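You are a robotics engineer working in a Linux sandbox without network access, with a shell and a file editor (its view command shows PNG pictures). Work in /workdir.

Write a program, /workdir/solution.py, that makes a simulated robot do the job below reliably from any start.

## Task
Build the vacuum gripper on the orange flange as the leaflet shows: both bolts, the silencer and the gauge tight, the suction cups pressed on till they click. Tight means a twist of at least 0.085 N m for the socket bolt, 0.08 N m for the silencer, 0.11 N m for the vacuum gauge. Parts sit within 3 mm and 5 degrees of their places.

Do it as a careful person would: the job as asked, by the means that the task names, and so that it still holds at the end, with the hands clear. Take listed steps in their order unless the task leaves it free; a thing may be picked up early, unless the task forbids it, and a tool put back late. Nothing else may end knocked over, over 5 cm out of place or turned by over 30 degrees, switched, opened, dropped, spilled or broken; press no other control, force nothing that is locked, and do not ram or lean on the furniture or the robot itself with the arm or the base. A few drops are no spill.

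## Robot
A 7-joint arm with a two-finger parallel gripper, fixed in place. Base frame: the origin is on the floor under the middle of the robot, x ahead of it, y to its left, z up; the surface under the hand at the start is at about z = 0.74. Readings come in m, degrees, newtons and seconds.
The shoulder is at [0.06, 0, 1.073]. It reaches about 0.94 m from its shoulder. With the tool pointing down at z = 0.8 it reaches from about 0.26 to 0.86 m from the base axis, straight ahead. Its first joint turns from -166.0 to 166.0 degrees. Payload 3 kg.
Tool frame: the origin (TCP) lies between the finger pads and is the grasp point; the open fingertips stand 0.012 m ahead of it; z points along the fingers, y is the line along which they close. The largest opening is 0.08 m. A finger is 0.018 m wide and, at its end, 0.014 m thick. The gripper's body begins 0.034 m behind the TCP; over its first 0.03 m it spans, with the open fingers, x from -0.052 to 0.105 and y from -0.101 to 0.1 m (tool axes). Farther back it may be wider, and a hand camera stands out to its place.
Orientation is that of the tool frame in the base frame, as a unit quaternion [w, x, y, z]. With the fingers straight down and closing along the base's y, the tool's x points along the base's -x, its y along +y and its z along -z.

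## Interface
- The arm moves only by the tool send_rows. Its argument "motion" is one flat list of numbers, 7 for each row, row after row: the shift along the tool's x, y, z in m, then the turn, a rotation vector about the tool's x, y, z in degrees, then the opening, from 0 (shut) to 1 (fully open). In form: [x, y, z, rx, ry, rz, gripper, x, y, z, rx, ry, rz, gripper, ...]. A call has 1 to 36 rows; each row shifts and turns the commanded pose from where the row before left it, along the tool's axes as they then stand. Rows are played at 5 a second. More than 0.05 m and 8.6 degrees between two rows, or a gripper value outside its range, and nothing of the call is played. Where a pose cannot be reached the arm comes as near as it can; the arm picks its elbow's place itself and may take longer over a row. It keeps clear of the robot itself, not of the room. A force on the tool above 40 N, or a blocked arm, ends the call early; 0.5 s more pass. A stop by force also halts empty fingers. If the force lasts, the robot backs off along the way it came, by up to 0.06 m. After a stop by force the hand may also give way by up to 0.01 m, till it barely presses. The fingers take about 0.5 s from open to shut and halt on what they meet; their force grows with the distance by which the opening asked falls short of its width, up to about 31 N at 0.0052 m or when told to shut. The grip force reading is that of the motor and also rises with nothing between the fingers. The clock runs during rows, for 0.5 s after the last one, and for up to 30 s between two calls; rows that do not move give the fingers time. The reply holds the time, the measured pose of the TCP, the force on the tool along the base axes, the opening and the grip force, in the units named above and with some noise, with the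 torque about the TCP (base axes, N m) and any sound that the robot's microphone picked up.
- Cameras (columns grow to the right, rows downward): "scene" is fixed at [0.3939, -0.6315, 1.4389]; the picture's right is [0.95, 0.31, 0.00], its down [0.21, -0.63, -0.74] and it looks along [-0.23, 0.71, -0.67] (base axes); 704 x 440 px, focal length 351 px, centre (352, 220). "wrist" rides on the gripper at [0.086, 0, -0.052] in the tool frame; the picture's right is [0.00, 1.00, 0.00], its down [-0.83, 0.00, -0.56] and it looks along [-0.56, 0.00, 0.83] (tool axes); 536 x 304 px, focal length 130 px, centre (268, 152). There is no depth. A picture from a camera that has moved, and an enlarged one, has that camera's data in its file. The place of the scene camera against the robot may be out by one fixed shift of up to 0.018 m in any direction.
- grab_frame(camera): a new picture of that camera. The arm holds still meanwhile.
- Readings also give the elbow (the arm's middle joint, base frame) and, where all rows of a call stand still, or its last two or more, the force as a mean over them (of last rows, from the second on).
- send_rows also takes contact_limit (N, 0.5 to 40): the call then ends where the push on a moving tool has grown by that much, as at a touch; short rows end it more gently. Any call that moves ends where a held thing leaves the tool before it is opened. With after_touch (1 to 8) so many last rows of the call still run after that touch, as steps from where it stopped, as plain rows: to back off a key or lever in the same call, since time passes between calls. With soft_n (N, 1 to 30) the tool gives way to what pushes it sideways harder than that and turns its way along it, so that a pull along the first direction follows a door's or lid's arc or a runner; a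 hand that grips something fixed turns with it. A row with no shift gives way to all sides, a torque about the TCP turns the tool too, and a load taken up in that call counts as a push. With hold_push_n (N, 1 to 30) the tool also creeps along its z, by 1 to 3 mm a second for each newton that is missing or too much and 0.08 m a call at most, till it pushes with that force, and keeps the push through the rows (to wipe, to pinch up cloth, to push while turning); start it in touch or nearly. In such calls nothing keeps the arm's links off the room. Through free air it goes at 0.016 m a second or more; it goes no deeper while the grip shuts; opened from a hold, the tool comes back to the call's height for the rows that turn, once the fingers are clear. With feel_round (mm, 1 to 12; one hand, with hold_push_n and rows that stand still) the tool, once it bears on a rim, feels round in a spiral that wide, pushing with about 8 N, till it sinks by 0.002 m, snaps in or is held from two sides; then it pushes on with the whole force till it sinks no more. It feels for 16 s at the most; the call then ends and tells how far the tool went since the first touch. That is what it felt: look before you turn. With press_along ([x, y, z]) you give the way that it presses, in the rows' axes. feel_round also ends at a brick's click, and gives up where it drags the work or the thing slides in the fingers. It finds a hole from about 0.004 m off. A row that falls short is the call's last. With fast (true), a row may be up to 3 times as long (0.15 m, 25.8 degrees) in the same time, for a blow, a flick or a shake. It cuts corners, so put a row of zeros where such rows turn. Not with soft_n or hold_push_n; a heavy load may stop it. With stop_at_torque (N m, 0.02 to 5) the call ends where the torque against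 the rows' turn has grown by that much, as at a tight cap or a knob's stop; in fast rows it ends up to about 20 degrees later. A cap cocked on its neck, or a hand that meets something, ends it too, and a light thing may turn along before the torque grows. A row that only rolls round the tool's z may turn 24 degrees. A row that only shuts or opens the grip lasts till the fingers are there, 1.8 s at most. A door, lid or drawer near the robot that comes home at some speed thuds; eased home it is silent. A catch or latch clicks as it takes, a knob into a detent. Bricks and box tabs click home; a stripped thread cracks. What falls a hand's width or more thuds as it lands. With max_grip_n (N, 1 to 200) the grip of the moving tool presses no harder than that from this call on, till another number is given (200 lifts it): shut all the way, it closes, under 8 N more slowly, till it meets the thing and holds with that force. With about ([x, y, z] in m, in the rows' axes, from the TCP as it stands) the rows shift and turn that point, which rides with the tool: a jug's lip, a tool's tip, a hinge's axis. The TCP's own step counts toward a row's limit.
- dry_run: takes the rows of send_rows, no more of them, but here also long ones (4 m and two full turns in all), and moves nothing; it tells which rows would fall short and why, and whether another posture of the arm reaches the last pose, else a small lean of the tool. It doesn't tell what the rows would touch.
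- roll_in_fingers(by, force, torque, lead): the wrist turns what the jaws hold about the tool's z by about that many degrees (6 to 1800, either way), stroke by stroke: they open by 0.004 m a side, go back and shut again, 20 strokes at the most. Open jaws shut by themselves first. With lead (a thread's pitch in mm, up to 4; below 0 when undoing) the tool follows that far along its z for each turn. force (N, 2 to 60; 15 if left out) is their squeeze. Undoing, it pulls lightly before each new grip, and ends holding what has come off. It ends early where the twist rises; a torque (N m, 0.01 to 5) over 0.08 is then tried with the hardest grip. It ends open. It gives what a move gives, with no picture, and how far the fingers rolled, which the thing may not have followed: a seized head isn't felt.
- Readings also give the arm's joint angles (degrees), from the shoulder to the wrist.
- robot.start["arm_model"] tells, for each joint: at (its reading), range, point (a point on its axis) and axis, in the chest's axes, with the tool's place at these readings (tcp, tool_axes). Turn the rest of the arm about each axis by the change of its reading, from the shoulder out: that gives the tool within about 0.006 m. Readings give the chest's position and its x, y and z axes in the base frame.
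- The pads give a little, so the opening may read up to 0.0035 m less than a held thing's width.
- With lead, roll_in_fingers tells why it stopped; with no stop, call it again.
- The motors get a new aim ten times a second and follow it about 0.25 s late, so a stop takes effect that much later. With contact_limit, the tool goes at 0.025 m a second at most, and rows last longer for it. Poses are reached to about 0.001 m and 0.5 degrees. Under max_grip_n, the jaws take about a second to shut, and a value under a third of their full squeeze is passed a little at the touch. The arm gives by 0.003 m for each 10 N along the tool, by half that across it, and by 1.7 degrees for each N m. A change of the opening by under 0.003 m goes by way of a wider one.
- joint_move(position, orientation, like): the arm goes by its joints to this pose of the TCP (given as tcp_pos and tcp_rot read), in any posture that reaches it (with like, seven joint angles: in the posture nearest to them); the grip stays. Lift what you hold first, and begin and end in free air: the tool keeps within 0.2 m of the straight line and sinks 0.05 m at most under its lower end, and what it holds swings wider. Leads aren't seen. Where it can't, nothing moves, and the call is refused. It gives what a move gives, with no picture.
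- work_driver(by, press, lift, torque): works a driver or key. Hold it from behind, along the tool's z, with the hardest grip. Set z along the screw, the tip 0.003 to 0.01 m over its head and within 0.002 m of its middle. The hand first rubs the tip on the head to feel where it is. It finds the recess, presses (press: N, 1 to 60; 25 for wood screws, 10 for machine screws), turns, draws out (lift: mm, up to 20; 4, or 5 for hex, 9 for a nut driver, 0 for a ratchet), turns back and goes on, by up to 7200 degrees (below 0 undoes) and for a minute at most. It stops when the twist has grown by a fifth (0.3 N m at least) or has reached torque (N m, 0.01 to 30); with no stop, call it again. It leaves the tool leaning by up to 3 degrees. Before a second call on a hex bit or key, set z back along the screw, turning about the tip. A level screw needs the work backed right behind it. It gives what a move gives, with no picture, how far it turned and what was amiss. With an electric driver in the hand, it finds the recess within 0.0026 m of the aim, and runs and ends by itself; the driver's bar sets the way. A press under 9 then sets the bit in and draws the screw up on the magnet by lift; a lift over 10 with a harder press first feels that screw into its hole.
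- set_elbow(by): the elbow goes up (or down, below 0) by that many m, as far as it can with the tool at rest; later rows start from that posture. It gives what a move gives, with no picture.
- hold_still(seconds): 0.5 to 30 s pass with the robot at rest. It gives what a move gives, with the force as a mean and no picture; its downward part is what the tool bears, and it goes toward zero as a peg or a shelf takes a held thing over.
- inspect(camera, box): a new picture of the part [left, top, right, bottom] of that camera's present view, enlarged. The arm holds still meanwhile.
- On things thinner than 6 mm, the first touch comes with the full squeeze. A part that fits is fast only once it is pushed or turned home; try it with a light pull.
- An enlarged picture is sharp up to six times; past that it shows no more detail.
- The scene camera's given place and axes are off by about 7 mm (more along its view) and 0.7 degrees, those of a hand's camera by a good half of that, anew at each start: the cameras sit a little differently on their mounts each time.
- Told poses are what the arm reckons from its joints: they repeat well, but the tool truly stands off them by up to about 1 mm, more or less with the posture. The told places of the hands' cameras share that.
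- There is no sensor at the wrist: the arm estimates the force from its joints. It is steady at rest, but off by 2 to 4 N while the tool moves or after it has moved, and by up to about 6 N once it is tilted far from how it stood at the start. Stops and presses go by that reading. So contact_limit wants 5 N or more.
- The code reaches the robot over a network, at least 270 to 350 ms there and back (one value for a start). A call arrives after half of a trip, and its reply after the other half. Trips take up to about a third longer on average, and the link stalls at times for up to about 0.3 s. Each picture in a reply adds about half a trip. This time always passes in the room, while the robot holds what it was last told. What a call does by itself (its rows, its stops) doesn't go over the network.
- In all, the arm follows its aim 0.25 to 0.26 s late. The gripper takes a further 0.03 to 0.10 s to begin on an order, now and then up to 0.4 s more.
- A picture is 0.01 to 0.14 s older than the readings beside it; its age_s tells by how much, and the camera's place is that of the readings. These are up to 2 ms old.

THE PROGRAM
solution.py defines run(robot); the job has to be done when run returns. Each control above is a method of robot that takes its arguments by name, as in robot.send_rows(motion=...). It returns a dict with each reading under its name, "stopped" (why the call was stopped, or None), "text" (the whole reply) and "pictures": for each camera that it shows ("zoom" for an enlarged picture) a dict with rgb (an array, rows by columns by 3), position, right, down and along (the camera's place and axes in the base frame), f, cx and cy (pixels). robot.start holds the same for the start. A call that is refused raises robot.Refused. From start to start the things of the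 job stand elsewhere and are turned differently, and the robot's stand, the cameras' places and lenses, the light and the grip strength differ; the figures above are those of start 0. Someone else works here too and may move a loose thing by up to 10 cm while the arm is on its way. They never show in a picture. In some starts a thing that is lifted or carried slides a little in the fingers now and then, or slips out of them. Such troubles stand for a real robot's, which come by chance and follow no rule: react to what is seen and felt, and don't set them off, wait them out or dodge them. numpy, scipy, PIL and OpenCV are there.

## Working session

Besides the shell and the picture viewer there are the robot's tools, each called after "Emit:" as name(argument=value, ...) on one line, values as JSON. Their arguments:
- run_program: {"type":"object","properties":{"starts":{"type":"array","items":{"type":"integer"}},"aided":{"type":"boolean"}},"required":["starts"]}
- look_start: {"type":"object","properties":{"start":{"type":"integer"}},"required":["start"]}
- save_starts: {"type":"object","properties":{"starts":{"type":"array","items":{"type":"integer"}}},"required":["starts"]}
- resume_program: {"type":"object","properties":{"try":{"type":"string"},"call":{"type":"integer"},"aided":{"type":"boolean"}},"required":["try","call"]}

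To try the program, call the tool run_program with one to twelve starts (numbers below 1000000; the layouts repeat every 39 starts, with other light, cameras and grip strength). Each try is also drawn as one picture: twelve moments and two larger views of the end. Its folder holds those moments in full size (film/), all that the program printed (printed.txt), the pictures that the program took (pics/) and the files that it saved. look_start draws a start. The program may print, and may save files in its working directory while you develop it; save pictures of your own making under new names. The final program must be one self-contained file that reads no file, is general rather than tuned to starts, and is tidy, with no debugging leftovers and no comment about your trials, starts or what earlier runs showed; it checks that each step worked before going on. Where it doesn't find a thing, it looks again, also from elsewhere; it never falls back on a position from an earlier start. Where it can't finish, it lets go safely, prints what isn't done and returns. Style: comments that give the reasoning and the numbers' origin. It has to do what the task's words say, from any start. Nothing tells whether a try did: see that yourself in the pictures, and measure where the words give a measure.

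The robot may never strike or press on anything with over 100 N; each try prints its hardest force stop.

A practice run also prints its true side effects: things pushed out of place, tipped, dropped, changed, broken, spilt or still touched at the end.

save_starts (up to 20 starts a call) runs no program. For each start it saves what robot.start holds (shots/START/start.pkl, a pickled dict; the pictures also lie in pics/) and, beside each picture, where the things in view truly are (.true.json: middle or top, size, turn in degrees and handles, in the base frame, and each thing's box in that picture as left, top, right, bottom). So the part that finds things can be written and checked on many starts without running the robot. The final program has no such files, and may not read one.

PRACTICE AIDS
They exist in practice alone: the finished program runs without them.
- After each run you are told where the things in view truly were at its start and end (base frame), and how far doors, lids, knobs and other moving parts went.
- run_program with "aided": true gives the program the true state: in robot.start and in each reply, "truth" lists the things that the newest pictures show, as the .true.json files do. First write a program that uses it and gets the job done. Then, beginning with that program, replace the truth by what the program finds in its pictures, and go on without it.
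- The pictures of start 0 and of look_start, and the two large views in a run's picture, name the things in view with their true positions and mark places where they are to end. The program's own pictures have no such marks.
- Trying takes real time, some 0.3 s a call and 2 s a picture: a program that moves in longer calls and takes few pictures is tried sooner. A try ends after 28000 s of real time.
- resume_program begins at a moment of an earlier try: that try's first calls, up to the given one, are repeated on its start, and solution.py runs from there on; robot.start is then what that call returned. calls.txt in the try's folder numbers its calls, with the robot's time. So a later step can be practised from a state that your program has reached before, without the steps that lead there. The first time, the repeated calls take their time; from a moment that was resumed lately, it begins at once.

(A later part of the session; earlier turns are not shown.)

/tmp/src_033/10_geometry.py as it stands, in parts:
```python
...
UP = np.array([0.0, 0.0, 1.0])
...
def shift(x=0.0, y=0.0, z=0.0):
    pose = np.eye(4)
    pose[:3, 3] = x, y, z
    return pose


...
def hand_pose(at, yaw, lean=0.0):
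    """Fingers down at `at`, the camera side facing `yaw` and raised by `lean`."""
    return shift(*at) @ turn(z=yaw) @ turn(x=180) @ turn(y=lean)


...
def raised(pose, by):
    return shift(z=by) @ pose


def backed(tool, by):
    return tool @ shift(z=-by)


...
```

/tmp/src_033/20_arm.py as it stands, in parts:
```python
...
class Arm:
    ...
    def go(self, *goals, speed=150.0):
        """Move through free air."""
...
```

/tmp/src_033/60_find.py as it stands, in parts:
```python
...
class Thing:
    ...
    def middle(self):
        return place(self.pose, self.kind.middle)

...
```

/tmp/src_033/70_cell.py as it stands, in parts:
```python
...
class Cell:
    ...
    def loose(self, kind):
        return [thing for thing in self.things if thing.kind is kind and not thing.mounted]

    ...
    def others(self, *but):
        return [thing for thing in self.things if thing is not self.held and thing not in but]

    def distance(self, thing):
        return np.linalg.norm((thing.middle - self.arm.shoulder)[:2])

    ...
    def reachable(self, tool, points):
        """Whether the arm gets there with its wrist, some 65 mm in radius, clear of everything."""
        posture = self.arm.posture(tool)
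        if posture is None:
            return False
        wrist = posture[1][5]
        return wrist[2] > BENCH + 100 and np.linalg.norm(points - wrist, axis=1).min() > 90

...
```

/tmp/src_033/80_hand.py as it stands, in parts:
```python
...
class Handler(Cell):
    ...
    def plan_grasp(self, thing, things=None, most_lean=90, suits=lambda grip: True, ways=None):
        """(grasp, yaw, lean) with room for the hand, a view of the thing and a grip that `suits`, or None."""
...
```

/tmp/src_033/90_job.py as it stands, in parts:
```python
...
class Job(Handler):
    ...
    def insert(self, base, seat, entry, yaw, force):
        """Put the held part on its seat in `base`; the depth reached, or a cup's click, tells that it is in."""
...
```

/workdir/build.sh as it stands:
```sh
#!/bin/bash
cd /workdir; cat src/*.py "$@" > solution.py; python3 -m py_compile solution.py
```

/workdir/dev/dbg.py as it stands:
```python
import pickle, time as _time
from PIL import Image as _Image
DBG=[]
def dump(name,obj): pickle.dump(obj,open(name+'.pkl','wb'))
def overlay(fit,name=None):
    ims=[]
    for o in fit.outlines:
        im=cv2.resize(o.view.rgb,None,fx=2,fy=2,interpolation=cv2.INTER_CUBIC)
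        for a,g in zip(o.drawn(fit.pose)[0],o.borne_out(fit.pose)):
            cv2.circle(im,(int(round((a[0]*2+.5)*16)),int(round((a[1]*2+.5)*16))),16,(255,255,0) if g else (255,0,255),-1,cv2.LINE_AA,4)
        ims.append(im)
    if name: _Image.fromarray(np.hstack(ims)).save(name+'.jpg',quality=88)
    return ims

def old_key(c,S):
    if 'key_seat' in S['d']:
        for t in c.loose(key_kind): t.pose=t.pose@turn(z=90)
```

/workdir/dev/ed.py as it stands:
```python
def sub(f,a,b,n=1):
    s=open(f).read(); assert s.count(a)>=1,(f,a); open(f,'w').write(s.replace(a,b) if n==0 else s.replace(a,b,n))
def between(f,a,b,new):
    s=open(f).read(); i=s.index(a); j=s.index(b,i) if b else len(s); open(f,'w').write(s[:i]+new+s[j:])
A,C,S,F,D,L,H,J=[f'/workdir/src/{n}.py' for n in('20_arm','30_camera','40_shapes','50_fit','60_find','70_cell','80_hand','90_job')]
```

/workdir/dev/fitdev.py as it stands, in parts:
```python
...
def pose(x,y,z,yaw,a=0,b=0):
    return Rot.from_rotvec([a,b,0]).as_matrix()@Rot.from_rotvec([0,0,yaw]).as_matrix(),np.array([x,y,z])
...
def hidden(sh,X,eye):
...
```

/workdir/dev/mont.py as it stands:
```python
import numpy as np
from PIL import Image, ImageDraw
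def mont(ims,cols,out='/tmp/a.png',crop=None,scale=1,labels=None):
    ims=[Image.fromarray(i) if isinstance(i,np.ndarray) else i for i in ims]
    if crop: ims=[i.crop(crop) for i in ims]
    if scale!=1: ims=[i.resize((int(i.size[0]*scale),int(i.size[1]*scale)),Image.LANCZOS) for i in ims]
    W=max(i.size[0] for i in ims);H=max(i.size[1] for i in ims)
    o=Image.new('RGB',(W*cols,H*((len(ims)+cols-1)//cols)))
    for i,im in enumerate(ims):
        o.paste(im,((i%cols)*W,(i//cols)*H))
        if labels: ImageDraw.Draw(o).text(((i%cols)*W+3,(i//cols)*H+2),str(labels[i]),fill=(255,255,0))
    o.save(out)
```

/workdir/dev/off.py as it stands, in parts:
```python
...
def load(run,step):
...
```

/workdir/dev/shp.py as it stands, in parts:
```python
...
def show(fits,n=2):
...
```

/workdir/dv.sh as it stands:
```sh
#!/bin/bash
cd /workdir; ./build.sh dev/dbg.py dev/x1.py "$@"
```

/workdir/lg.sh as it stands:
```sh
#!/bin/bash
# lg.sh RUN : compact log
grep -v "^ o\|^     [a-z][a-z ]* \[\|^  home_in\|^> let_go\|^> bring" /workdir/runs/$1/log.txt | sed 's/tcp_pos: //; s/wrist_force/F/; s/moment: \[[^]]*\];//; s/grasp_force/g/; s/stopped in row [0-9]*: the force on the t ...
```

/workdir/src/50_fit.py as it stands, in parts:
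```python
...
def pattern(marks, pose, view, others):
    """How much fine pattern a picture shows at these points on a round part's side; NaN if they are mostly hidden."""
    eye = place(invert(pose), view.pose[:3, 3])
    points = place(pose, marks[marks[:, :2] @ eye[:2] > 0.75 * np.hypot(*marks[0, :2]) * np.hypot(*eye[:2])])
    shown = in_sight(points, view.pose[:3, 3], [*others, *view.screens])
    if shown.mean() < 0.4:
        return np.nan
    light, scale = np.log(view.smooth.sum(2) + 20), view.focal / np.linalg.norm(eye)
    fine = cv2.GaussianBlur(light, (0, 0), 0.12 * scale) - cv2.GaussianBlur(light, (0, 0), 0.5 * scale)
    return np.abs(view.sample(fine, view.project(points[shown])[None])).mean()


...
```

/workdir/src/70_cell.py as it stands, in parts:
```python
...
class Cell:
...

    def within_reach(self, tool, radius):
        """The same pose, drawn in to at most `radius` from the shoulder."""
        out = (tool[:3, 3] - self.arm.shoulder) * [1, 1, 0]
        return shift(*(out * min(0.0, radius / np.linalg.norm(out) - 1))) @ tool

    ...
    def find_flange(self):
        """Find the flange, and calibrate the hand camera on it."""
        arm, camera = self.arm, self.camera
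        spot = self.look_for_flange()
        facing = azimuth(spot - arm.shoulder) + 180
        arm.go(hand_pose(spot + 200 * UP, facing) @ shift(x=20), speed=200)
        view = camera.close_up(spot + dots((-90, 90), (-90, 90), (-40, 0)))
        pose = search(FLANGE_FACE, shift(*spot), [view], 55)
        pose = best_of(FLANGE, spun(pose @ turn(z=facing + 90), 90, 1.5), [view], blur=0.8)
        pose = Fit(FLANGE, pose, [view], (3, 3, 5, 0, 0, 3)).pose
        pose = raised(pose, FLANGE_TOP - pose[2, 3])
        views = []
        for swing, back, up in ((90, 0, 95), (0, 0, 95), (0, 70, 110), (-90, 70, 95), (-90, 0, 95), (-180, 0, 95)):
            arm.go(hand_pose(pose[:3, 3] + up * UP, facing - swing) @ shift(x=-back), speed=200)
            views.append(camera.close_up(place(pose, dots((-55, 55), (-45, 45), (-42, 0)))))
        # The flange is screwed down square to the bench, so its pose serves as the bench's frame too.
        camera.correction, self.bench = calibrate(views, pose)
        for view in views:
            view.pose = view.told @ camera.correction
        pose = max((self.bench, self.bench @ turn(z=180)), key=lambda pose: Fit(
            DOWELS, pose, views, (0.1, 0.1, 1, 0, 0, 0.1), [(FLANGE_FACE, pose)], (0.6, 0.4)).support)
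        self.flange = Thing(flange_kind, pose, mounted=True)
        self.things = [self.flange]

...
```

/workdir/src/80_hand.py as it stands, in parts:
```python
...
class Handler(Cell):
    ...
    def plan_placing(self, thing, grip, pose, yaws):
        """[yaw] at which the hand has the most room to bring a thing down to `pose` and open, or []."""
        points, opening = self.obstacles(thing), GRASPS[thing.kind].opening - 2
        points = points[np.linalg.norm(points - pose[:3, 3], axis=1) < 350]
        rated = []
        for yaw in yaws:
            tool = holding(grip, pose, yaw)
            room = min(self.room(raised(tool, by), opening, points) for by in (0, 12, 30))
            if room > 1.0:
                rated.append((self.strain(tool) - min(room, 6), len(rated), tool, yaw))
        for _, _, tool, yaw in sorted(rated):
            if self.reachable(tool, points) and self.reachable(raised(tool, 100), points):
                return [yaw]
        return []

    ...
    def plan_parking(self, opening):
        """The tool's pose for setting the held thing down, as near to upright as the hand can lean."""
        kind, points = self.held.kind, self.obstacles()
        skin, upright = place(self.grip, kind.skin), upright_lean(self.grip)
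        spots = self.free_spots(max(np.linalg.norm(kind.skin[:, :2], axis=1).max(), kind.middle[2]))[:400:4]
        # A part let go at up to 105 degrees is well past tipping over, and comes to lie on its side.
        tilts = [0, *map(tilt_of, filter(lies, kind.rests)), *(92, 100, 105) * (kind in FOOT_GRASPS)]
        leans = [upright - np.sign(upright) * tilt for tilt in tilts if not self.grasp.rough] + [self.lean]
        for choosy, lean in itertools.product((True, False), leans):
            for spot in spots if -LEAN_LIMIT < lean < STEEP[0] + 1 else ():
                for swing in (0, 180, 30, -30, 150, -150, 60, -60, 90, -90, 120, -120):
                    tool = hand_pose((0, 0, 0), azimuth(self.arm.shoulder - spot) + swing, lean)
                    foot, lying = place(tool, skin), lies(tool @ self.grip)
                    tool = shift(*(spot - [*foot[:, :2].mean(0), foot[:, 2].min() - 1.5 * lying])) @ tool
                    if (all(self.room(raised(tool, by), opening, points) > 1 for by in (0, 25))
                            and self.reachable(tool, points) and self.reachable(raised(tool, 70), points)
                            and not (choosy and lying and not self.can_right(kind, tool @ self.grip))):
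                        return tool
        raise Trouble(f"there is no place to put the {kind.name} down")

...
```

Emit:
run_program(starts=[0,2,32,33,34,35,36,37,38,18,20,25])

```text
start 0: the program ran to its end; ended at 1190 s after 543 calls; force stops 0; side effects: none; picture: runs/033_start0/film.png
truly, at the start (base frame, m): adapter disc middle [0.29, 0.414, 0.747], turned 4.0 degrees; gripper plate middle [0.203, 0.615, 0.764], turned -175.0 degrees; ejector cartridge middle [0.406, 0.361, 0.758], turned 82.0 degrees; silencer middle [0.651, 0.285, 0.753], turned -34.0 degrees; vacuum gauge middle [0.484, 0.599, 0.753], turned -88.0 degrees; suction cup middle [0.587, 0.46, 0.753], turned -172.0 degrees; suction cup middle [0.373, 0.295, 0.753], turned 32.0 degrees; suction cup middle [0.534, 0.501, 0.753], turned 110.0 degrees; suction cup middle [0.675, 0.241, 0.753], turned -49.0 degrees; gauge stand middle [0.403, 0.601, 0.745], turned -45.0 degrees; hex key middle [0.618, 0.332, 0.793], turned -41.0 degrees; peg board middle [0.541, 0.279, 0.747], turned -45.0 degrees; drilled block middle [0.58, 0.365, 0.751], turned -41.0 degrees
truly, at the end (base frame, m): gripper plate middle [0.439, 0.46, 0.827], turned -45.0 degrees; socket bolt middle [0.452, 0.446, 0.801], turned 42.0 degrees; socket bolt middle [0.425, 0.473, 0.801], turned -144.0 degrees; silencer middle [0.439, 0.46, 0.837], turned 21.0 degrees; vacuum gauge middle [0.47, 0.428, 0.85], turned -62.0 degrees; suction cup middle [0.508, 0.43, 0.857], turned 167.0 degrees; suction cup middle [0.468, 0.391, 0.857], turned 38.0 degrees; suction cup middle [0.369, 0.49, 0.857], turned 24.0 degrees; suction cup middle [0.409, 0.529, 0.857], turned -21.0 degrees; gauge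 stand middle [0.403, 0.601, 0.745], turned -45.0 degrees; hex key middle [0.617, 0.333, 0.793], turned -42.0 degrees; drilled block middle [0.58, 0.364, 0.751], turned -42.0 degrees; peg board middle [0.541, 0.279, 0.747], turned -45.0 degrees; leaflet middle [0.645, 0.67, 0.873], turned -47.0 degrees
suction cup 1: something on the bench has been moved
The gripper is built.

start 2: the program ran to its end; ended at 1574 s after 658 calls; force stops 0; side effects: none; picture: runs/033_start2/film.png
truly, at the start (base frame, m): adapter disc middle [0.268, 0.447, 0.747], turned -93.0 degrees; gripper plate middle [0.248, 0.691, 0.764], turned 177.0 degrees; ejector cartridge middle [0.424, 0.36, 0.758], turned -41.0 degrees; socket bolt middle [0.343, 0.554, 0.756], turned 47.0 degrees; socket bolt middle [0.537, 0.179, 0.756], turned -173.0 degrees; silencer middle [0.522, 0.436, 0.753], turned -1.0 degrees; vacuum gauge middle [0.342, 0.377, 0.753], turned -174.0 degrees; suction cup middle [0.428, 0.26, 0.753], turned -163.0 degrees; suction cup middle [0.512, 0.614, 0.753], turned -127.0 degrees; suction cup middle [0.688, 0.23, 0.753], turned 51.0 degrees; suction cup middle [0.481, 0.393, 0.753], turned 135.0 degrees; gauge stand middle [0.403, 0.601, 0.745], turned -45.0 degrees; hex key middle [0.654, 0.342, 0.793], turned -38.0 degrees; peg board middle [0.541, 0.279, 0.747], turned -45.0 degrees; drilled block middle [0.614, 0.373, 0.751], turned -38.0 degrees; leaflet middle [0.617, 0.73, 0.873], turned -46.0 degrees
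truly, at the end (base frame, m): gripper plate middle [0.439, 0.46, 0.827], turned -45.0 degrees; socket bolt middle [0.452, 0.446, 0.801], turned 143.0 degrees; socket bolt middle [0.425, 0.473, 0.801], turned 70.0 degrees; silencer middle [0.439, 0.46, 0.837], turned -70.0 degrees; vacuum gauge middle [0.47, 0.428, 0.85], turned -137.0 degrees; suction cup middle [0.468, 0.39, 0.857], turned -148.0 degrees; suction cup middle [0.508, 0.43, 0.857], turned -180.0 degrees; suction cup middle [0.409, 0.529, 0.857], turned 91.0 degrees; suction cup middle [0.369, 0.49, 0.857], turned 26.0 degrees; gauge stand middle [0.403, 0.601, 0.745], turned -45.0 degrees; hex key middle [0.65, 0.343, 0.793], turned -38.0 degrees; peg board middle [0.541, 0.279, 0.747], turned -45.0 degrees; drilled block middle [0.614, 0.373, 0.751], turned -38.0 degrees; leaflet middle [0.617, 0.73, 0.873], turned -46.0 degrees
the gripper plate: the suction cup is not where it was seen
The gripper is built.

start 32: the program ran to its end; ended at 1305 s after 612 calls; force stops 0; side effects: none; picture: runs/033_start32/film.png
truly, at the start (base frame, m): adapter disc middle [0.547, 0.086, 0.747], turned -157.0 degrees; gripper plate middle [0.681, 0.192, 0.764], turned -59.0 degrees; ejector cartridge middle [0.738, -0.2, 0.758], turned 142.0 degrees; silencer middle [0.813, -0.188, 0.753], turned -78.0 degrees; vacuum gauge middle [0.578, -0.143, 0.753], turned -144.0 degrees; suction cup middle [0.53, -0.059, 0.753], turned 44.0 degrees; suction cup middle [0.698, -0.136, 0.761], turned -53.0 degrees; suction cup middle [0.549, -0.224, 0.753], turned -89.0 degrees; suction cup middle [0.649, 0.018, 0.753], turned -160.0 degrees; peg board middle [0.63, -0.285, 0.747],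 turned -90.0 degrees
truly, at the end (base frame, m): gripper plate middle [0.685, -0.085, 0.827], turned -90.0 degrees; socket bolt middle [0.685, -0.066, 0.801], turned -56.0 degrees; socket bolt middle [0.685, -0.104, 0.801], turned -25.0 degrees; silencer middle [0.685, -0.085, 0.837], turned 77.0 degrees; vacuum gauge middle [0.685, -0.13, 0.85], turned -94.0 degrees; suction cup middle [0.657, -0.155, 0.857], turned 42.0 degrees; suction cup middle [0.713, -0.015, 0.857], turned -158.0 degrees; suction cup middle [0.713, -0.155, 0.857], turned -109.0 degrees; suction cup middle [0.657, -0.015, 0.857], turned 145.0 degrees; gauge stand middle [0.76, 0.04, 0.745], turned -90.0 degrees; peg board middle [0.63, -0.285, 0.747], turned -90.0 degrees; leaflet middle [0.972, -0.127, 0.873], turned -88.0 degrees; drilled block middle [0.733, -0.297, 0.751], turned -79.0 degrees; hex key middle [0.744, -0.348, 0.793], turned -79.0 degrees
the silencer: the silencer is no longer where it was seen
The gripper is built.

start 33: the program ran to its end; ended at 1373 s after 603 calls; force stops 0; side effects: none; picture: runs/033_start33/film.png
truly, at the start (base frame, m): adapter disc middle [0.846, 0.024, 0.747], turned 111.0 degrees; gripper plate middle [0.657, 0.145, 0.764], turned -69.0 degrees; ejector cartridge middle [0.519, -0.083, 0.758], turned 154.0 degrees; silencer middle [0.808, -0.14, 0.753], turned 166.0 degrees; vacuum gauge middle [0.855, -0.074, 0.753], turned -143.0 degrees; suction cup middle [0.525, -0.32, 0.753], turned 137.0 degrees; suction cup middle [0.759, -0.019, 0.753], turned -87.0 degrees; suction cup middle [0.635, -0.184, 0.761], turned -10.0 degrees; suction cup middle [0.793, -0.08, 0.753], turned 24.0 degrees; peg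 board middle [0.627, -0.256, 0.747], turned -86.0 degrees; gauge stand middle [0.76, 0.04, 0.745], turned -90.0 degrees
truly, at the end (base frame, m): gripper plate middle [0.685, -0.085, 0.827], turned -90.0 degrees; socket bolt middle [0.685, -0.104, 0.801], turned 147.0 degrees; socket bolt middle [0.685, -0.066, 0.801], turned -22.0 degrees; silencer middle [0.685, -0.085, 0.837], turned 172.0 degrees; vacuum gauge middle [0.685, -0.13, 0.85], turned 18.0 degrees; suction cup middle [0.713, -0.015, 0.857], turned 176.0 degrees; suction cup middle [0.657, -0.155, 0.857], turned -110.0 degrees; suction cup middle [0.657, -0.015, 0.857], turned -28.0 degrees; suction cup middle [0.713, -0.155, 0.857], turned -145.0 degrees; gauge stand middle [0.76, 0.04, 0.745], turned -90.0 degrees; peg board middle [0.627, -0.254, 0.747], turned -86.0 degrees; hex key middle [0.712, -0.352, 0.793], turned -83.0 degrees; drilled block middle [0.708, -0.303, 0.751], turned -83.0 degrees; leaflet middle [1.009, -0.104, 0.873], turned -88.0 degrees
putting in bolt 2: the hand cannot get at the socket bolt
The gripper is built.

start 34: the program ran to its end; ended at 1750 s after 608 calls; force stops 0; side effects: none; picture: runs/033_start34/film.png
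truly, at the start (base frame, m): adapter disc middle [0.282, 0.411, 0.747], turned -139.0 degrees; gripper plate middle [0.382, 0.703, 0.764], turned 86.0 degrees; ejector cartridge middle [0.475, 0.184, 0.758], turned -115.0 degrees; socket bolt middle [0.598, 0.414, 0.756], turned 90.0 degrees; silencer middle [0.3, 0.158, 0.753], turned 173.0 degrees; vacuum gauge middle [0.571, 0.333, 0.753], turned -153.0 degrees; suction cup middle [0.276, 0.302, 0.753], turned 166.0 degrees; suction cup middle [0.563, 0.543, 0.753], turned -136.0 degrees; suction cup middle [0.352, 0.535, 0.753], turned 80.0 degrees; suction cup middle [0.548, 0.419, 0.753], turned 107.0 degrees; hex key middle [0.451, 0.228, 0.793], turned -94.0 degrees; drilled block middle [0.455, 0.277, 0.751], turned -94.0 degrees; peg board middle [0.38, 0.265, 0.747], turned -90.0 degrees
truly, at the end (base frame, m): gripper plate middle [0.435, 0.465, 0.827], turned -90.0 degrees; socket bolt middle [0.435, 0.446, 0.801], turned 100.0 degrees; socket bolt middle [0.435, 0.484, 0.801], turned -126.0 degrees; silencer middle [0.435, 0.465, 0.837], turned -165.0 degrees; vacuum gauge middle [0.435, 0.42, 0.85], turned -141.0 degrees; suction cup middle [0.408, 0.535, 0.857], turned -167.0 degrees; suction cup middle [0.464, 0.535, 0.857], turned -103.0 degrees; suction cup middle [0.407, 0.395, 0.857], turned -30.0 degrees; suction cup middle [0.463, 0.395, 0.857], turned 71.0 degrees; gauge stand middle [0.51, 0.59, 0.745], turned -90.0 degrees; drilled block middle [0.455, 0.277, 0.751], turned -94.0 degrees; hex key middle [0.45, 0.225, 0.793], turned -94.0 degrees; peg board middle [0.38, 0.265, 0.747], turned -90.0 degrees; leaflet middle [0.758, 0.487, 0.873], turned -99.0 degrees
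The gripper is built.

start 35: the program ran to its end; ended at 128 s after 79 calls; force stops 0; side effects: none; picture: runs/033_start35/film.png
truly, at the start (base frame, m): adapter disc middle [0.561, 0.431, 0.747], turned 73.0 degrees; gripper plate middle [0.405, 0.552, 0.764], turned 150.0 degrees; ejector cartridge middle [0.833, 0.158, 0.758], turned -51.0 degrees; socket bolt middle [0.708, 0.394, 0.756], turned -82.0 degrees; silencer middle [0.719, 0.186, 0.753], turned -141.0 degrees; vacuum gauge middle [0.546, 0.583, 0.753], turned 46.0 degrees; suction cup middle [0.691, 0.576, 0.753], turned 101.0 degrees; suction cup middle [0.579, 0.3, 0.753], turned 30.0 degrees; suction cup middle [0.712, 0.512, 0.753], turned -136.0 degrees; suction cup middle [0.662, 0.28, 0.753], turned 121.0 degrees
truly, at the end (base frame, m): adapter disc middle [0.561, 0.431, 0.747], turned 73.0 degrees; gripper plate middle [0.405, 0.552, 0.764], turned 150.0 degrees; ejector cartridge middle [0.833, 0.158, 0.758], turned -51.0 degrees; socket bolt middle [0.617, 0.519, 0.756], turned 179.0 degrees; socket bolt middle [0.708, 0.394, 0.756], turned -82.0 degrees; silencer middle [0.719, 0.186, 0.753], turned -141.0 degrees; vacuum gauge middle [0.546, 0.583, 0.753], turned 46.0 degrees; suction cup middle [0.691, 0.576, 0.753], turned 101.0 degrees; suction cup middle [0.712, 0.512, 0.753], turned -136.0 degrees; suction cup middle [0.662, 0.28, 0.753], turned 121.0 degrees; gauge stand middle [0.615, 0.601, 0.745], turned -45.0 degrees; hex key middle [0.859, 0.334, 0.793], turned -30.0 degrees; drilled block middle [0.815, 0.358, 0.751], turned -30.0 degrees; leaflet middle [0.819, 0.741, 0.873], turned -59.0 degrees; peg board middle [0.753, 0.279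, 0.747], turned -45.0 degrees
finding the flange: the arm did not get where it was sent (it is out of reach)
finding the flange: the arm did not get where it was sent (it is out of reach)
finding the flange: the arm did not get where it was sent (it is out of reach)
finding the flange: the arm did not get where it was sent (it is out of reach)
finding the flange: the arm did not get where it was sent (it is out of reach)
finding the flange: the arm did not get where it was sent (it is out of reach)
Not done: finding the flange, looking over the bench, the adapter disc, the gripper plate, putting in bolt 1, putting in bolt 2, tightening bolt 1, tightening bolt 2, putting the key back, the ejector cartridge, the silencer, the vacuum gauge, suction cup 1, suction cup 2, suction cup 3, suction cup 4, putting the block back

start 36: the program ran to its end; ended at 1041 s after 464 calls; force stops 0; side effects: none; picture: runs/033_start36/film.png
truly, at the start (base frame, m): adapter disc middle [0.306, 0.382, 0.747], turned 56.0 degrees; gripper plate middle [0.202, 0.609, 0.764], turned -3.0 degrees; ejector cartridge middle [0.565, 0.538, 0.758], turned 146.0 degrees; socket bolt middle [0.511, 0.623, 0.756], turned -6.0 degrees; silencer middle [0.395, 0.386, 0.753], turned -117.0 degrees; vacuum gauge middle [0.437, 0.546, 0.753], turned -153.0 degrees; suction cup middle [0.609, 0.499, 0.753], turned -160.0 degrees; suction cup middle [0.428, 0.268, 0.753], turned 115.0 degrees; suction cup middle [0.665, 0.413, 0.753], turned -39.0 degrees; suction cup middle [0.548, 0.267, 0.761], turned -168.0 degrees; gauge stand middle [0.403, 0.601, 0.745], turned -45.0 degrees; hex key middle [0.6, 0.339, 0.793], turned -57.0 degrees
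truly, at the end (base frame, m): gripper plate middle [0.438, 0.459, 0.827], turned -45.0 degrees; socket bolt middle [0.425, 0.473, 0.801], turned 122.0 degrees; socket bolt middle [0.452, 0.446, 0.801], turned -15.0 degrees; silencer middle [0.438, 0.459, 0.837], turned -78.0 degrees; vacuum gauge middle [0.47, 0.427, 0.85], turned 167.0 degrees; suction cup middle [0.507, 0.429, 0.857], turned 154.0 degrees; suction cup middle [0.467, 0.39, 0.857], turned 127.0 degrees; suction cup middle [0.409, 0.529, 0.857], turned -23.0 degrees; suction cup middle [0.369, 0.49, 0.857], turned -142.0 degrees; gauge stand middle [0.403, 0.601, 0.745], turned -45.0 degrees; hex key middle [0.597, 0.338, 0.793], turned -56.0 degrees; drilled block middle [0.572, 0.38, 0.751], turned -57.0 degrees; peg board middle [0.518, 0.281, 0.747], turned -48.0 degrees; leaflet middle [0.603, 0.747, 0.873], turned -52.0 degrees
The gripper is built.

start 37: the program ran to its end; ended at 1281 s after 540 calls; force stops 0; side effects: none; picture: runs/033_start37/film.png
truly, at the start (base frame, m): adapter disc middle [0.308, 0.632, 0.747], turned -42.0 degrees; gripper plate middle [0.358, 0.768, 0.764], turned 162.0 degrees; ejector cartridge middle [0.494, 0.63, 0.758], turned -93.0 degrees; socket bolt middle [0.473, 0.466, 0.756], turned -39.0 degrees; silencer middle [0.66, 0.579, 0.753], turned -175.0 degrees; vacuum gauge middle [0.575, 0.65, 0.753], turned 55.0 degrees; suction cup middle [0.404, 0.627, 0.753], turned 165.0 degrees; suction cup middle [0.551, 0.598, 0.753], turned 160.0 degrees; suction cup middle [0.395, 0.525, 0.753], turned -44.0 degrees; suction cup middle [0.636, 0.195, 0.753], turned -57.0 degrees
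truly, at the end (base frame, m): gripper plate middle [0.509, 0.53, 0.827], turned -45.0 degrees; socket bolt middle [0.523, 0.517, 0.801], turned -10.0 degrees; socket bolt middle [0.496, 0.544, 0.801], turned -11.0 degrees; silencer middle [0.509, 0.53, 0.837], turned 41.0 degrees; vacuum gauge middle [0.541, 0.498, 0.85], turned -71.0 degrees; suction cup middle [0.539, 0.461, 0.857], turned -97.0 degrees; suction cup middle [0.44, 0.56, 0.857], turned 79.0 degrees; suction cup middle [0.579, 0.5, 0.857], turned 109.0 degrees; suction cup middle [0.48, 0.599, 0.857], turned -16.0 degrees; gauge stand middle [0.474, 0.672, 0.745], turned -45.0 degrees; hex key middle [0.699, 0.431, 0.793], turned -52.0 degrees; drilled block middle [0.668, 0.471, 0.751], turned -52.0 degrees; peg board middle [0.612, 0.35, 0.747], turned -45.0 degrees; leaflet middle [0.63, 0.833, 0.873], turned -41.0 degrees
the ejector cartridge: the arm did not get where it was sent (it is out of reach)
suction cup 3: the suction cup is no longer where it was seen
The gripper is built.

start 38: the program ran to its end; ended at 1222 s after 550 calls; force stops 0; side effects: none; picture: runs/033_start38/film.png
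truly, at the start (base frame, m): adapter disc middle [0.343, 0.435, 0.747], turned -128.0 degrees; gripper plate middle [0.446, 0.593, 0.764], turned 176.0 degrees; ejector cartridge middle [0.326, 0.227, 0.758], turned -113.0 degrees; socket bolt middle [0.519, 0.396, 0.756], turned -107.0 degrees; silencer middle [0.441, 0.471, 0.753], turned -26.0 degrees; vacuum gauge middle [0.651, 0.337, 0.753], turned 47.0 degrees; suction cup middle [0.329, 0.324, 0.753], turned 96.0 degrees; suction cup middle [0.677, 0.101, 0.753], turned 115.0 degrees; suction cup middle [0.323, 0.071, 0.753], turned -44.0 degrees; suction cup middle [0.392, 0.248, 0.753], turned 147.0 degrees; hex key middle [0.531, 0.107, 0.793], turned -88.0 degrees; peg board middle [0.43, 0.115, 0.747], turned -90.0 degrees; drilled block middle [0.53, 0.157, 0.751], turned -88.0 degrees
truly, at the end (base frame, m): gripper plate middle [0.485, 0.315, 0.827], turned -91.0 degrees; socket bolt middle [0.485, 0.334, 0.801], turned 24.0 degrees; silencer middle [0.485, 0.315, 0.837], turned -27.0 degrees; vacuum gauge middle [0.485, 0.27, 0.85], turned 72.0 degrees; suction cup middle [0.456, 0.245, 0.857], turned 67.0 degrees; suction cup middle [0.514, 0.385, 0.857], turned 150.0 degrees; suction cup middle [0.458, 0.385, 0.857], turned -14.0 degrees; suction cup middle [0.512, 0.245, 0.857], turned 5.0 degrees; gauge stand middle [0.56, 0.44, 0.745], turned -90.0 degrees; hex key middle [0.53, 0.108, 0.793], turned -88.0 degrees; drilled block middle [0.53, 0.157, 0.751], turned -88.0 degrees; leaflet middle [0.793, 0.386, 0.873], turned -87.0 degrees; peg board middle [0.43, 0.115, 0.747], turned -90.0 degrees
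The gripper is built.

start 18: the program ran to its end; ended at 1423 s after 638 calls; force stops 0; side effects: none; picture: runs/033_start18/film.png
truly, at the start (base frame, m): adapter disc middle [0.425, 0.477, 0.747], turned 81.0 degrees; gripper plate middle [0.403, 0.73, 0.764], turned 142.0 degrees; ejector cartridge middle [0.82, 0.245, 0.758], turned -146.0 degrees; silencer middle [0.8, 0.454, 0.753], turned 84.0 degrees; vacuum gauge middle [0.468, 0.353, 0.753], turned 143.0 degrees; suction cup middle [0.769, 0.151, 0.753], turned -15.0 degrees; suction cup middle [0.522, 0.324, 0.753], turned -99.0 degrees; suction cup middle [0.655, 0.513, 0.753], turned 50.0 degrees; suction cup middle [0.604, 0.239, 0.753], turned 102.0 degrees; peg board middle [0.682, 0.279, 0.747], turned -45.0 degrees
truly, at the end (base frame, m): gripper plate middle [0.58, 0.46, 0.827], turned -45.0 degrees; silencer middle [0.58, 0.46, 0.837], turned -92.0 degrees; vacuum gauge middle [0.612, 0.428, 0.85], turned -178.0 degrees; suction cup middle [0.511, 0.489, 0.857], turned 35.0 degrees; suction cup middle [0.649, 0.43, 0.857], turned -134.0 degrees; suction cup middle [0.55, 0.529, 0.857], turned -6.0 degrees; suction cup middle [0.61, 0.391, 0.857], turned 118.0 degrees; hex key middle [0.77, 0.327, 0.793], turned -60.0 degrees; gauge stand middle [0.544, 0.601, 0.745], turned -45.0 degrees; leaflet middle [0.765, 0.724, 0.873], turned -51.0 degrees; drilled block middle [0.739, 0.366, 0.751], turned -52.0 degrees; peg board middle [0.682, 0.279, 0.747], turned -45.0 degrees
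The gripper is built.

start 20: the program ran to its end; ended at 1536 s after 690 calls; force stops 0; side effects: none; picture: runs/033_start20/film.png
truly, at the start (base frame, m): adapter disc middle [0.388, 0.414, 0.747], turned 177.0 degrees; gripper plate middle [0.267, 0.703, 0.764], turned 81.0 degrees; ejector cartridge middle [0.341, 0.575, 0.758], turned -138.0 degrees; socket bolt middle [0.443, 0.318, 0.756], turned 64.0 degrees; silencer middle [0.704, 0.43, 0.753], turned 128.0 degrees; vacuum gauge middle [0.492, 0.661, 0.753], turned -154.0 degrees; suction cup middle [0.505, 0.234, 0.753], turned 13.0 degrees; suction cup middle [0.749, 0.313, 0.753], turned 101.0 degrees; suction cup middle [0.461, 0.295, 0.753], turned 78.0 degrees; suction cup middle [0.633, 0.208, 0.753], turned 114.0 degrees; hex key middle [0.624, 0.404, 0.793], turned -44.0 degrees; peg board middle [0.54, 0.327, 0.747], turned -35.0 degrees; drilled block middle [0.588, 0.439, 0.751], turned -44.0 degrees
truly, at the end (base frame, m): gripper plate middle [0.438, 0.53, 0.827], turned -44.0 degrees; socket bolt middle [0.425, 0.544, 0.801], turned -122.0 degrees; socket bolt middle [0.452, 0.517, 0.801], turned 118.0 degrees; silencer middle [0.438, 0.53, 0.837], turned 175.0 degrees; vacuum gauge middle [0.47, 0.499, 0.85], turned -131.0 degrees; suction cup middle [0.508, 0.501, 0.857], turned -16.0 degrees; suction cup middle [0.408, 0.599, 0.857], turned 141.0 degrees; suction cup middle [0.369, 0.559, 0.857], turned -48.0 degrees; suction cup middle [0.469, 0.461, 0.857], turned 149.0 degrees; gauge stand middle [0.403, 0.672, 0.745], turned -45.0 degrees; hex key middle [0.622, 0.404, 0.793], turned -45.0 degrees; drilled block middle [0.586, 0.439, 0.751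], turned -45.0 degrees; peg board middle [0.54, 0.327, 0.747], turned -35.0 degrees; leaflet middle [0.686, 0.697, 0.873], turned -38.0 degrees
putting in bolt 2: the arm did not get where it was sent (stopped in row 15: the held thing left the tool; the commanded pose is now the measured one)
the ejector cartridge: the ejector cartridge does not show in the fingers as it should
The gripper is built.

start 25: the program ran to its end; ended at 2055 s after 838 calls; force stops 0; side effects: none; picture: runs/033_start25/film.png
truly, at the start (base frame, m): adapter disc middle [0.066, 0.626, 0.747], turned -172.0 degrees; gripper plate middle [0.11, 0.469, 0.764], turned 179.0 degrees; ejector cartridge middle [0.369, 0.662, 0.758], turned 145.0 degrees; silencer middle [0.645, 0.57, 0.753], turned 53.0 degrees; vacuum gauge middle [0.415, 0.645, 0.753], turned 136.0 degrees; suction cup middle [0.311, 0.652, 0.753], turned 125.0 degrees; suction cup middle [0.454, 0.388, 0.753], turned -129.0 degrees; suction cup middle [0.292, 0.381, 0.753], turned 136.0 degrees; suction cup middle [0.71, 0.387, 0.753], turned -108.0 degrees; gauge stand middle [0.21, 0.61, 0.745], turned 0.0 degrees
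truly, at the end (base frame, m): gripper plate middle [0.335, 0.535, 0.827], turned 0.0 degrees; ejector cartridge middle [0.335, 0.535, 0.829], turned 165.0 degrees; silencer middle [0.645, 0.57, 0.753], turned 53.0 degrees; vacuum gauge middle [0.415, 0.645, 0.753], turned 136.0 degrees; suction cup middle [0.311, 0.652, 0.753], turned 125.0 degrees; suction cup middle [0.454, 0.388, 0.753], turned -129.0 degrees; suction cup middle [0.292, 0.381, 0.753], turned 136.0 degrees; hex key middle [0.576, 0.558, 0.793], turned 7.0 degrees; peg board middle [0.535, 0.48, 0.747], turned 0.0 degrees; drilled block middle [0.526, 0.553, 0.751], turned 7.0 degrees
putting in bolt 2: something on the bench has been moved
the silencer: no way was found to hold the silencer upright
the silencer: no way was found to hold the silencer upright
the silencer: no way was found to hold the silencer upright
the silencer: no way was found to hold the silencer upright
the silencer: no way was found to hold the silencer upright
the silencer: no way was found to hold the silencer upright
Not done: the silencer, the vacuum gauge, suction cup 1, suction cup 2, suction cup 3, suction cup 4, putting the block back
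```

```bash
cd /workdir; ./lg.sh 033_start35 200 | head -12; grep "joint_move\|out of reach" runs/033_start35/log.txt | head -3 | cut -c1-400; cat runs/033_start25/log.txt | sed -n '/==== 10/,$p' | cut -c1-150 | grep -v "^     [a-z][a-z ]* \[" | head -40; ./lg.sh 033_start37 250 | grep -B8 -A3 "out of reach" | head -40
```

```text
==== 0 finding the flange t=0 call=0 [ 75. -26.   8. 148.   4.  58.  81.]
  t=13.8 send_rows {} 
     [0.6933, 0.4986, 0.8989]; F: [0.1, 2.7, -1.2];  width: 0.08; g: 0.2; out of reach, approached as far as the arm can: row 2 (row 2: the arm is stretched; short by 0.008 m and 0.0 degrees)
!! TROUBLE the arm did not get where it was sent (it is out of reach) ['run', 'work', 'attempt', 'find_flange']
> recover  t=14 call=8
  t=20.1 send_rows {} 
     [0.6915, 0.4974, 0.9421]; F: [0.5, 1.6, -0.3];  width: 0.08; g: 0.1; out of reach, approached as far as the arm can: row 1 (row 1: the arm is stretched; short by 0.005 m and 0.0 degrees)
!! TROUBLE the arm did not get where it was sent (it is out of reach) ['work', 'attempt', 'recover', 'withdraw']
  t=38.6 send_rows {} 
     [0.6934, 0.4994, 0.8986]; F: [0.0, 0.2, -1.0];  width: 0.06; g: 0.1; out of reach, approached as far as the arm can: row 2 (row 2: the arm is stretched; short by 0.007 m and 0.0 degrees)
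!! TROUBLE the arm did not get where it was sent (it is out of reach) ['run', 'work', 'attempt', 'find_flange']
> recover  t=39 call=23
     tcp_pos: [0.6933, 0.4986, 0.8989]; wrist_force: [0.1, 2.7, -1.2]; moment: [-0.29, -0.07, 0.05]; width: 0.08; grasp_force: 0.2; out of reach, approached as far as the arm can: row 2 (row 2: the arm is stretched; short by 0.008 m and 0.0 degrees)
!! TROUBLE the arm did not get where it was sent (it is out of reach) ['run', 'work', 'attempt', 'find_flange']
     tcp_pos: [0.6915, 0.4974, 0.9421]; wrist_force: [0.5, 1.6, -0.3]; moment: [-0.17, 0.02, 0.18]; width: 0.08; grasp_force: 0.1; out of reach, approached as far as the arm can: row 1 (row 1: the arm is stretched; short by 0.005 m and 0.0 degrees)
==== 10 the silencer t=855 call=373 [ 36.  24.  28. 116. -16.  44. -32.]
> pick silencer t=855 call=373 [645. 569. 753.] tilt 0 yaw 114 lean 40 depth 6
 o130 fit_resting SILENCER 1.00 [ 0.6  -0.09  0.14  0.    0.    0.  ]
 o131 fit_resting SILENCER 1.00 [-0.08 -0.11  0.14  0.    0.    0.  ]
> pick silencer t=873 call=376 [645. 569. 753.] tilt 180 yaw 114 lean 56 depth 6
 o132 fit_resting SILENCER 0.89 [ 0.29 -0.1  -0.88  0.    0.    0.  ]
 o133 fit_resting SILENCER 0.89 [-0.04  0.23 -0.87  0.    0.    0.  ]
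> pick silencer t=879 call=379 [646. 569. 753.] tilt 0 yaw 114 lean 40 depth 6
 o134 fit_resting SILENCER 1.00 [-0.35  0.11  0.69  0.    0.    0.  ]
 o135 fit_resting SILENCER 1.00 [-0.02  0.13  0.7   0.    0.    0.  ]
> pick silencer t=896 call=382 [645. 569. 753.] tilt 180 yaw 114 lean 56 depth 6
 o136 fit_resting SILENCER 0.90 [ 0.23 -0.01 -0.5   0.    0.    0.  ]
 o137 fit_resting SILENCER 0.89 [-0.11  0.32 -0.49  0.    0.    0.  ]
> pick silencer t=902 call=385 [646. 569. 753.] tilt 0 yaw 114 lean 40 depth 6
 o138 fit_resting SILENCER 1.00 [-0.12  0.03  0.42  0.    0.    0.  ]
 o139 fit_resting SILENCER 1.00 [-0.14  0.05  0.42  0.    0.    0.  ]
> pick silencer t=918 call=388 [645. 569. 753.] tilt 180 yaw 114 lean 56 depth 6
 o140 fit_resting SILENCER 0.91 [ 0.19 -0.23 -0.69  0.    0.    0.  ]
 o141 fit_resting SILENCER 0.91 [-0.14  0.1  -0.69  0.    0.    0.  ]
> pick silencer t=924 call=391 [646. 569. 753.] tilt 0 yaw 114 lean 40 depth 6
 o142 fit_resting SILENCER 1.00 [-0.22  0.3   0.71  0.    0.    0.  ]
 o143 fit_resting SILENCER 1.00 [ 0.11 -0.04  0.71  0.    0.    0.  ]
> pick silencer t=941 call=394 [645. 569. 753.] tilt 180 yaw 114 lean 56 depth 6
 o144 fit_resting SILENCER 0.91 [-0.25 -0.33 -0.45  0.    0.    0.  ]
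 o145 fit_resting SILENCER 0.91 [ 0.08  0.01 -0.44  0.    0.    0.  ]
> pick silencer t=947 call=397 [645. 569. 753.] tilt 0 yaw 114 lean 40 depth 6
 o146 fit_resting SILENCER 1.00 [ 0.3  -0.04  0.4   0.    0.    0.  ]
 o147 fit_resting SILENCER 1.00 [-0.03 -0.06  0.4   0.    0.    0.  ]
> pick silencer t=963 call=400 [645. 569. 753.] tilt 180 yaw 114 lean 56 depth 6
 o148 fit_resting SILENCER 0.89 [ 0.22  0.28 -0.57  0.    0.    0.  ]
 o149 fit_resting SILENCER 0.89 [-0.12  0.3  -0.57  0.    0.    0.  ]
> pick silencer t=969 call=403 [646. 569. 753.] tilt 0 yaw 114 lean 40 depth 6
 o150 fit_resting SILENCER 1.00 [-0.33 -0.24  0.73  0.    0.    0.  ]
 o151 fit_resting SILENCER 1.00 [0.   0.1  0.73 0.   0.   0.  ]
> pick silencer t=986 call=406 [645. 569. 753.] tilt 180 yaw 114 lean 56 depth 6
 o152 fit_resting SILENCER 0.85 [ 0.04  0.09 -0.75  0.    0.    0.  ]
 o153 fit_resting SILENCER 0.86 [ 0.06  0.07 -0.75  0.    0.    0.  ]
!! TROUBLE no way was found to hold the silencer upright ['attempt', 'screw_on', 'mount', 'fetch']
> recover  t=992 call=409
> survey t=998
==== 8 putting the key back t=614 call=235 [ 30.  38.  27.  89. -21.  59. -72.]
  t=627.7 send_rows {'contact_limit': 7} 
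     [0.6982, 0.4316, 0.8319]; F: [-1.4, -0.2, 3.5];  width: 0.0173; g: 33.7
==== 9 the ejector cartridge t=631 call=246 [29. 54.  8. 62. -7. 64. -1.]
> pick ejector cartridge t=631 call=246 [493. 629. 758.] tilt 0 yaw -45 lean 30 depth 6
  t=667.4 send_rows {'contact_limit': 14} 
     [0.5092, 0.5336, 0.8468]; F: [-3.5, -3.0, 6.5];  width: 0.0109; g: 33.6
  t=672.4 send_rows {} 
     [0.5102, 0.5466, 0.8711]; F: [-0.7, -1.6, -1.3];  width: 0.0201; g: 0.0; out of reach, approached as far as the arm can: row 5 (row 5: the arm is stretched; short by 0.01 m and 0.0 degrees)
!! TROUBLE the arm did not get where it was sent (it is out of reach) ['attempt', 'fit_cartridge', 'mount', 'withdraw']
> recover  t=672 call=268
  t=675.5 send_rows {} 
     [0.5106, 0.5462, 0.8772]; F: [-0.9, -2.0, -1.5];  width: 0.0201; g: 0.1; out of reach, approached as far as the arm can: row 2 (row 2: the arm is stretched; short by 0.006 m and 0.0 degrees)
!! TROUBLE the arm did not get where it was sent (it is out of reach) ['work', 'attempt', 'recover', 'withdraw']
> survey t=677
  height ejector cartridge 7.67 want 7.0
==== 10 the silencer t=693 call=293 [54. 39. -8. 70.  5. 72.  2.]
```

```bash
cd /workdir; python3 - <<'E'
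from PIL import Image
import glob,sys
sys.path.insert(0,'dev')
from mont import mont
ims=[Image.open(glob.glob(f'runs/033_start25/o{n}_*')[0]).resize((804,456)) for n in (130,132)]
mont(ims,2)
E
python3 - <<'E'
exec(open('/workdir/dev/off.py').read())
c=load('033_start25',10); s=c.loose(silencer_kind)[0]; print(c.distance(s), c.arm.shoulder)
for t in c.others(s): 
    if np.linalg.norm(t.middle-s.middle)<200: print(t.kind.name,t.middle.round())
E
```

```text
816.1092243373264 [  60.1   -0.1 1073.2]
drilled block [526. 552. 751.]
hex key [576. 559. 792.]
peg board [535. 479. 749.]
suction cup [710. 387. 753.]
```

View /tmp/a.png

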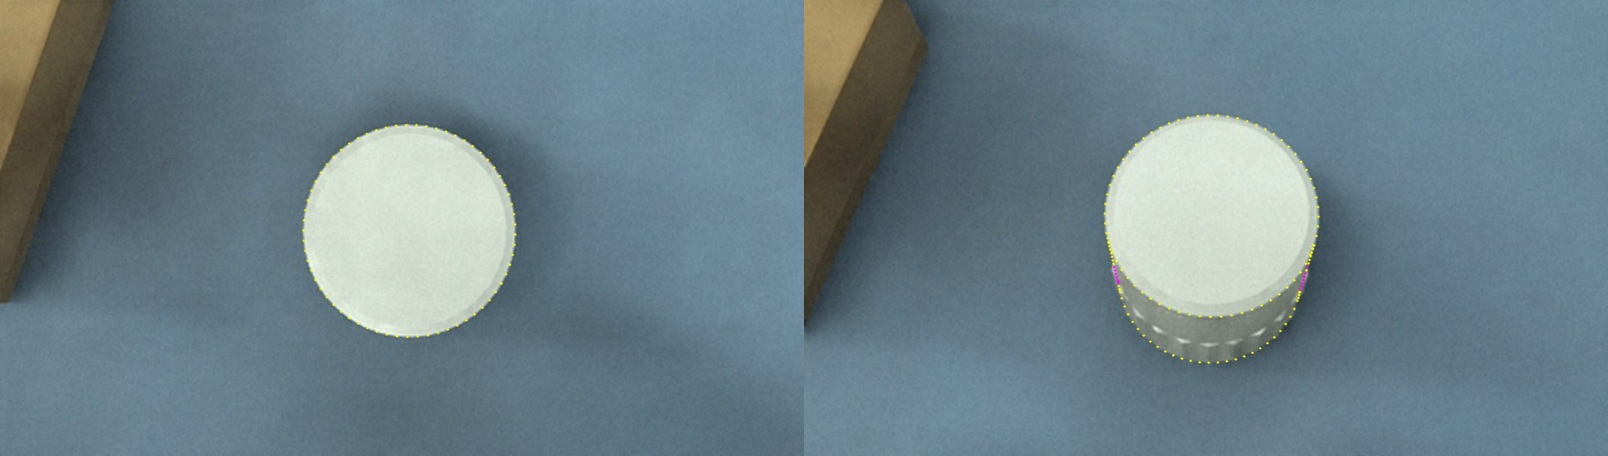

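```bash
cd /workdir; cat > /tmp/e.py <<'E'
exec(open('/workdir/dev/ed.py').read())
sub(F,'''on a round part's side; NaN if they are mostly hidden."""''','''on a round part's side; NaN if they hardly show."""''')
sub(F,"    if shown.mean() < 0.4:\n","    if shown.mean() < 0.4 or np.hypot(*eye[:2]) < 0.3 * np.linalg.norm(eye):\n")
sub(L,"arm.go(hand_pose(pose[:3, 3] + up * UP, facing - swing) @ shift(x=-back), speed=200)","arm.go(self.within_reach(hand_pose(pose[:3, 3] + up * UP, facing - swing) @ shift(x=-back), 775), speed=200)")
sub(L,"arm.go(hand_pose(spot + 200 * UP, facing) @ shift(x=20), speed=200)","arm.go(self.within_reach(hand_pose(spot + 200 * UP, facing) @ shift(x=20), 740), speed=200)")
sub(L,'''    def within_reach(self''','''    def can_set_down(self, tool, points, rise):
        """Whether the arm can come down to a pose from `rise` above it, and then draw back along the fingers."""
        return all(self.reachable(pose, points) for pose in (tool, raised(tool, rise), backed(tool, 55)))

    def within_reach(self''')
sub(H,"if self.reachable(tool, points) and self.reachable(raised(tool, 100), points):","if self.can_set_down(tool, points, 100):")
sub(H,"and self.reachable(tool, points) and self.reachable(raised(tool, 70), points)\n","and self.can_set_down(tool, points, 70)\n")
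E
python3 /tmp/e.py; ./lg.sh 033_start33 130 | grep -v "^     \[" | sed -n '1,/==== 6/p'; python3 - <<'E'
exec(open('/workdir/dev/off.py').read())
c=load('033_start33',5); s=c.loose(bolt_kind)[0]; print(s.middle,c.distance(s), c.arm.shoulder)
for t in c.others(s): 
    if np.linalg.norm(t.middle-s.middle)<200: print(t.kind.name,t.middle.round())
print(c.plan_grasp(s), c.plan_grasp(s,[c.flange]))
E
```

```text
==== 0 finding the flange t=0 call=0 [  1. -28.   0. 155.   0.  53.   1.]
==== 1 looking over the bench t=21 call=15 [ -37.   32.   32.  109.  -23.   46. -166.]
> survey t=21
==== 2 the adapter disc t=43 call=35 [-15.  39.  13.  70.  -9.  72.  -3.]
> pick adapter disc t=43 call=35 [845.  24. 747.] tilt 0 yaw -138 lean 0 depth 6
> put_down  t=72 call=45
  t=80.1 send_rows {'contact_limit': 10} STOP:touch
> pick adapter disc t=84 call=50 [553. 316. 748.] tilt 0 yaw -107 lean 0 depth 6
  t=119.0 send_rows {'contact_limit': 12} 
  height adapter disc -0.15 want 0.0
==== 3 the gripper plate t=124 call=80 [ -2.  30.  -6. 110.   4.  40. 109.]
> pick suction cup t=124 call=80 [ 634. -184.  762.] tilt 0 yaw 202 lean 0 depth -2
> put_down  t=146 call=90
  t=154.0 send_rows {'contact_limit': 10} 
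> make_room socket bolt t=157 call=95
> draw_nearer hex key drilled block socket bolt t=157 call=95
> pick gripper plate t=157 call=95 [657. 145. 764.] tilt 0 yaw -126 lean 0 depth 6
  t=215.2 send_rows {'contact_limit': 14} 
  height gripper plate 14.0 want 14.0
==== 4 putting in bolt 1 t=220 call=121 [-28.  29.  21. 109. -15.  45. -31.]
> pick socket bolt t=220 call=121 [569. -92. 757.] tilt 0 yaw 210 lean 0 depth 8
  t=246.6 send_rows {'contact_limit': 8} STOP:stopped in row 12: the force on the tool changed by as much 
  height socket bolt -14.86 want -15.0
==== 5 putting in bolt 2 t=250 call=144 [-35.  31.  27. 108. -19.  46. -78.]
> make_room socket bolt t=250 call=144
> draw_nearer hex key drilled block socket bolt t=250 call=144
!! TROUBLE the hand cannot get at the socket bolt ['attempt', 'set_bolt', 'mount', 'fetch']
> recover  t=250 call=144
> survey t=287
> pick socket bolt t=343 call=199 [ 740. -434.  756.] tilt 0 yaw 257 lean 10 depth 7
> put_down  t=384 call=209
  t=394.8 send_rows {'contact_limit': 10} 
> pick socket bolt t=399 call=215 [591. 121. 756.] tilt 1 yaw -127 lean 0 depth 8
  t=438.0 send_rows {'contact_limit': 8} 
  height socket bolt -15.68 want -15.0
==== 6 tightening bolt 1 t=442 call=246 [  0.  26.  -6. 112.   3.  40.  72.]
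[ 734.02 -295.29  744.02] 735.8106233084928 [  60.1    0.1 1073. ]
drilled block [ 708. -303.  752.]
hex key [ 714. -353.  794.]
peg board [ 626. -256.  750.]
silencer [ 807. -140.  754.]
None (<__main__.Grasp object at 0x7f6490f04750>, np.float64(-86.80936616396095), 0)
```

```bash
cd /workdir; ./dv.sh; rm -rf /tmp/src_034; cp -r src /tmp/src_034
```

```text
(no output)
```

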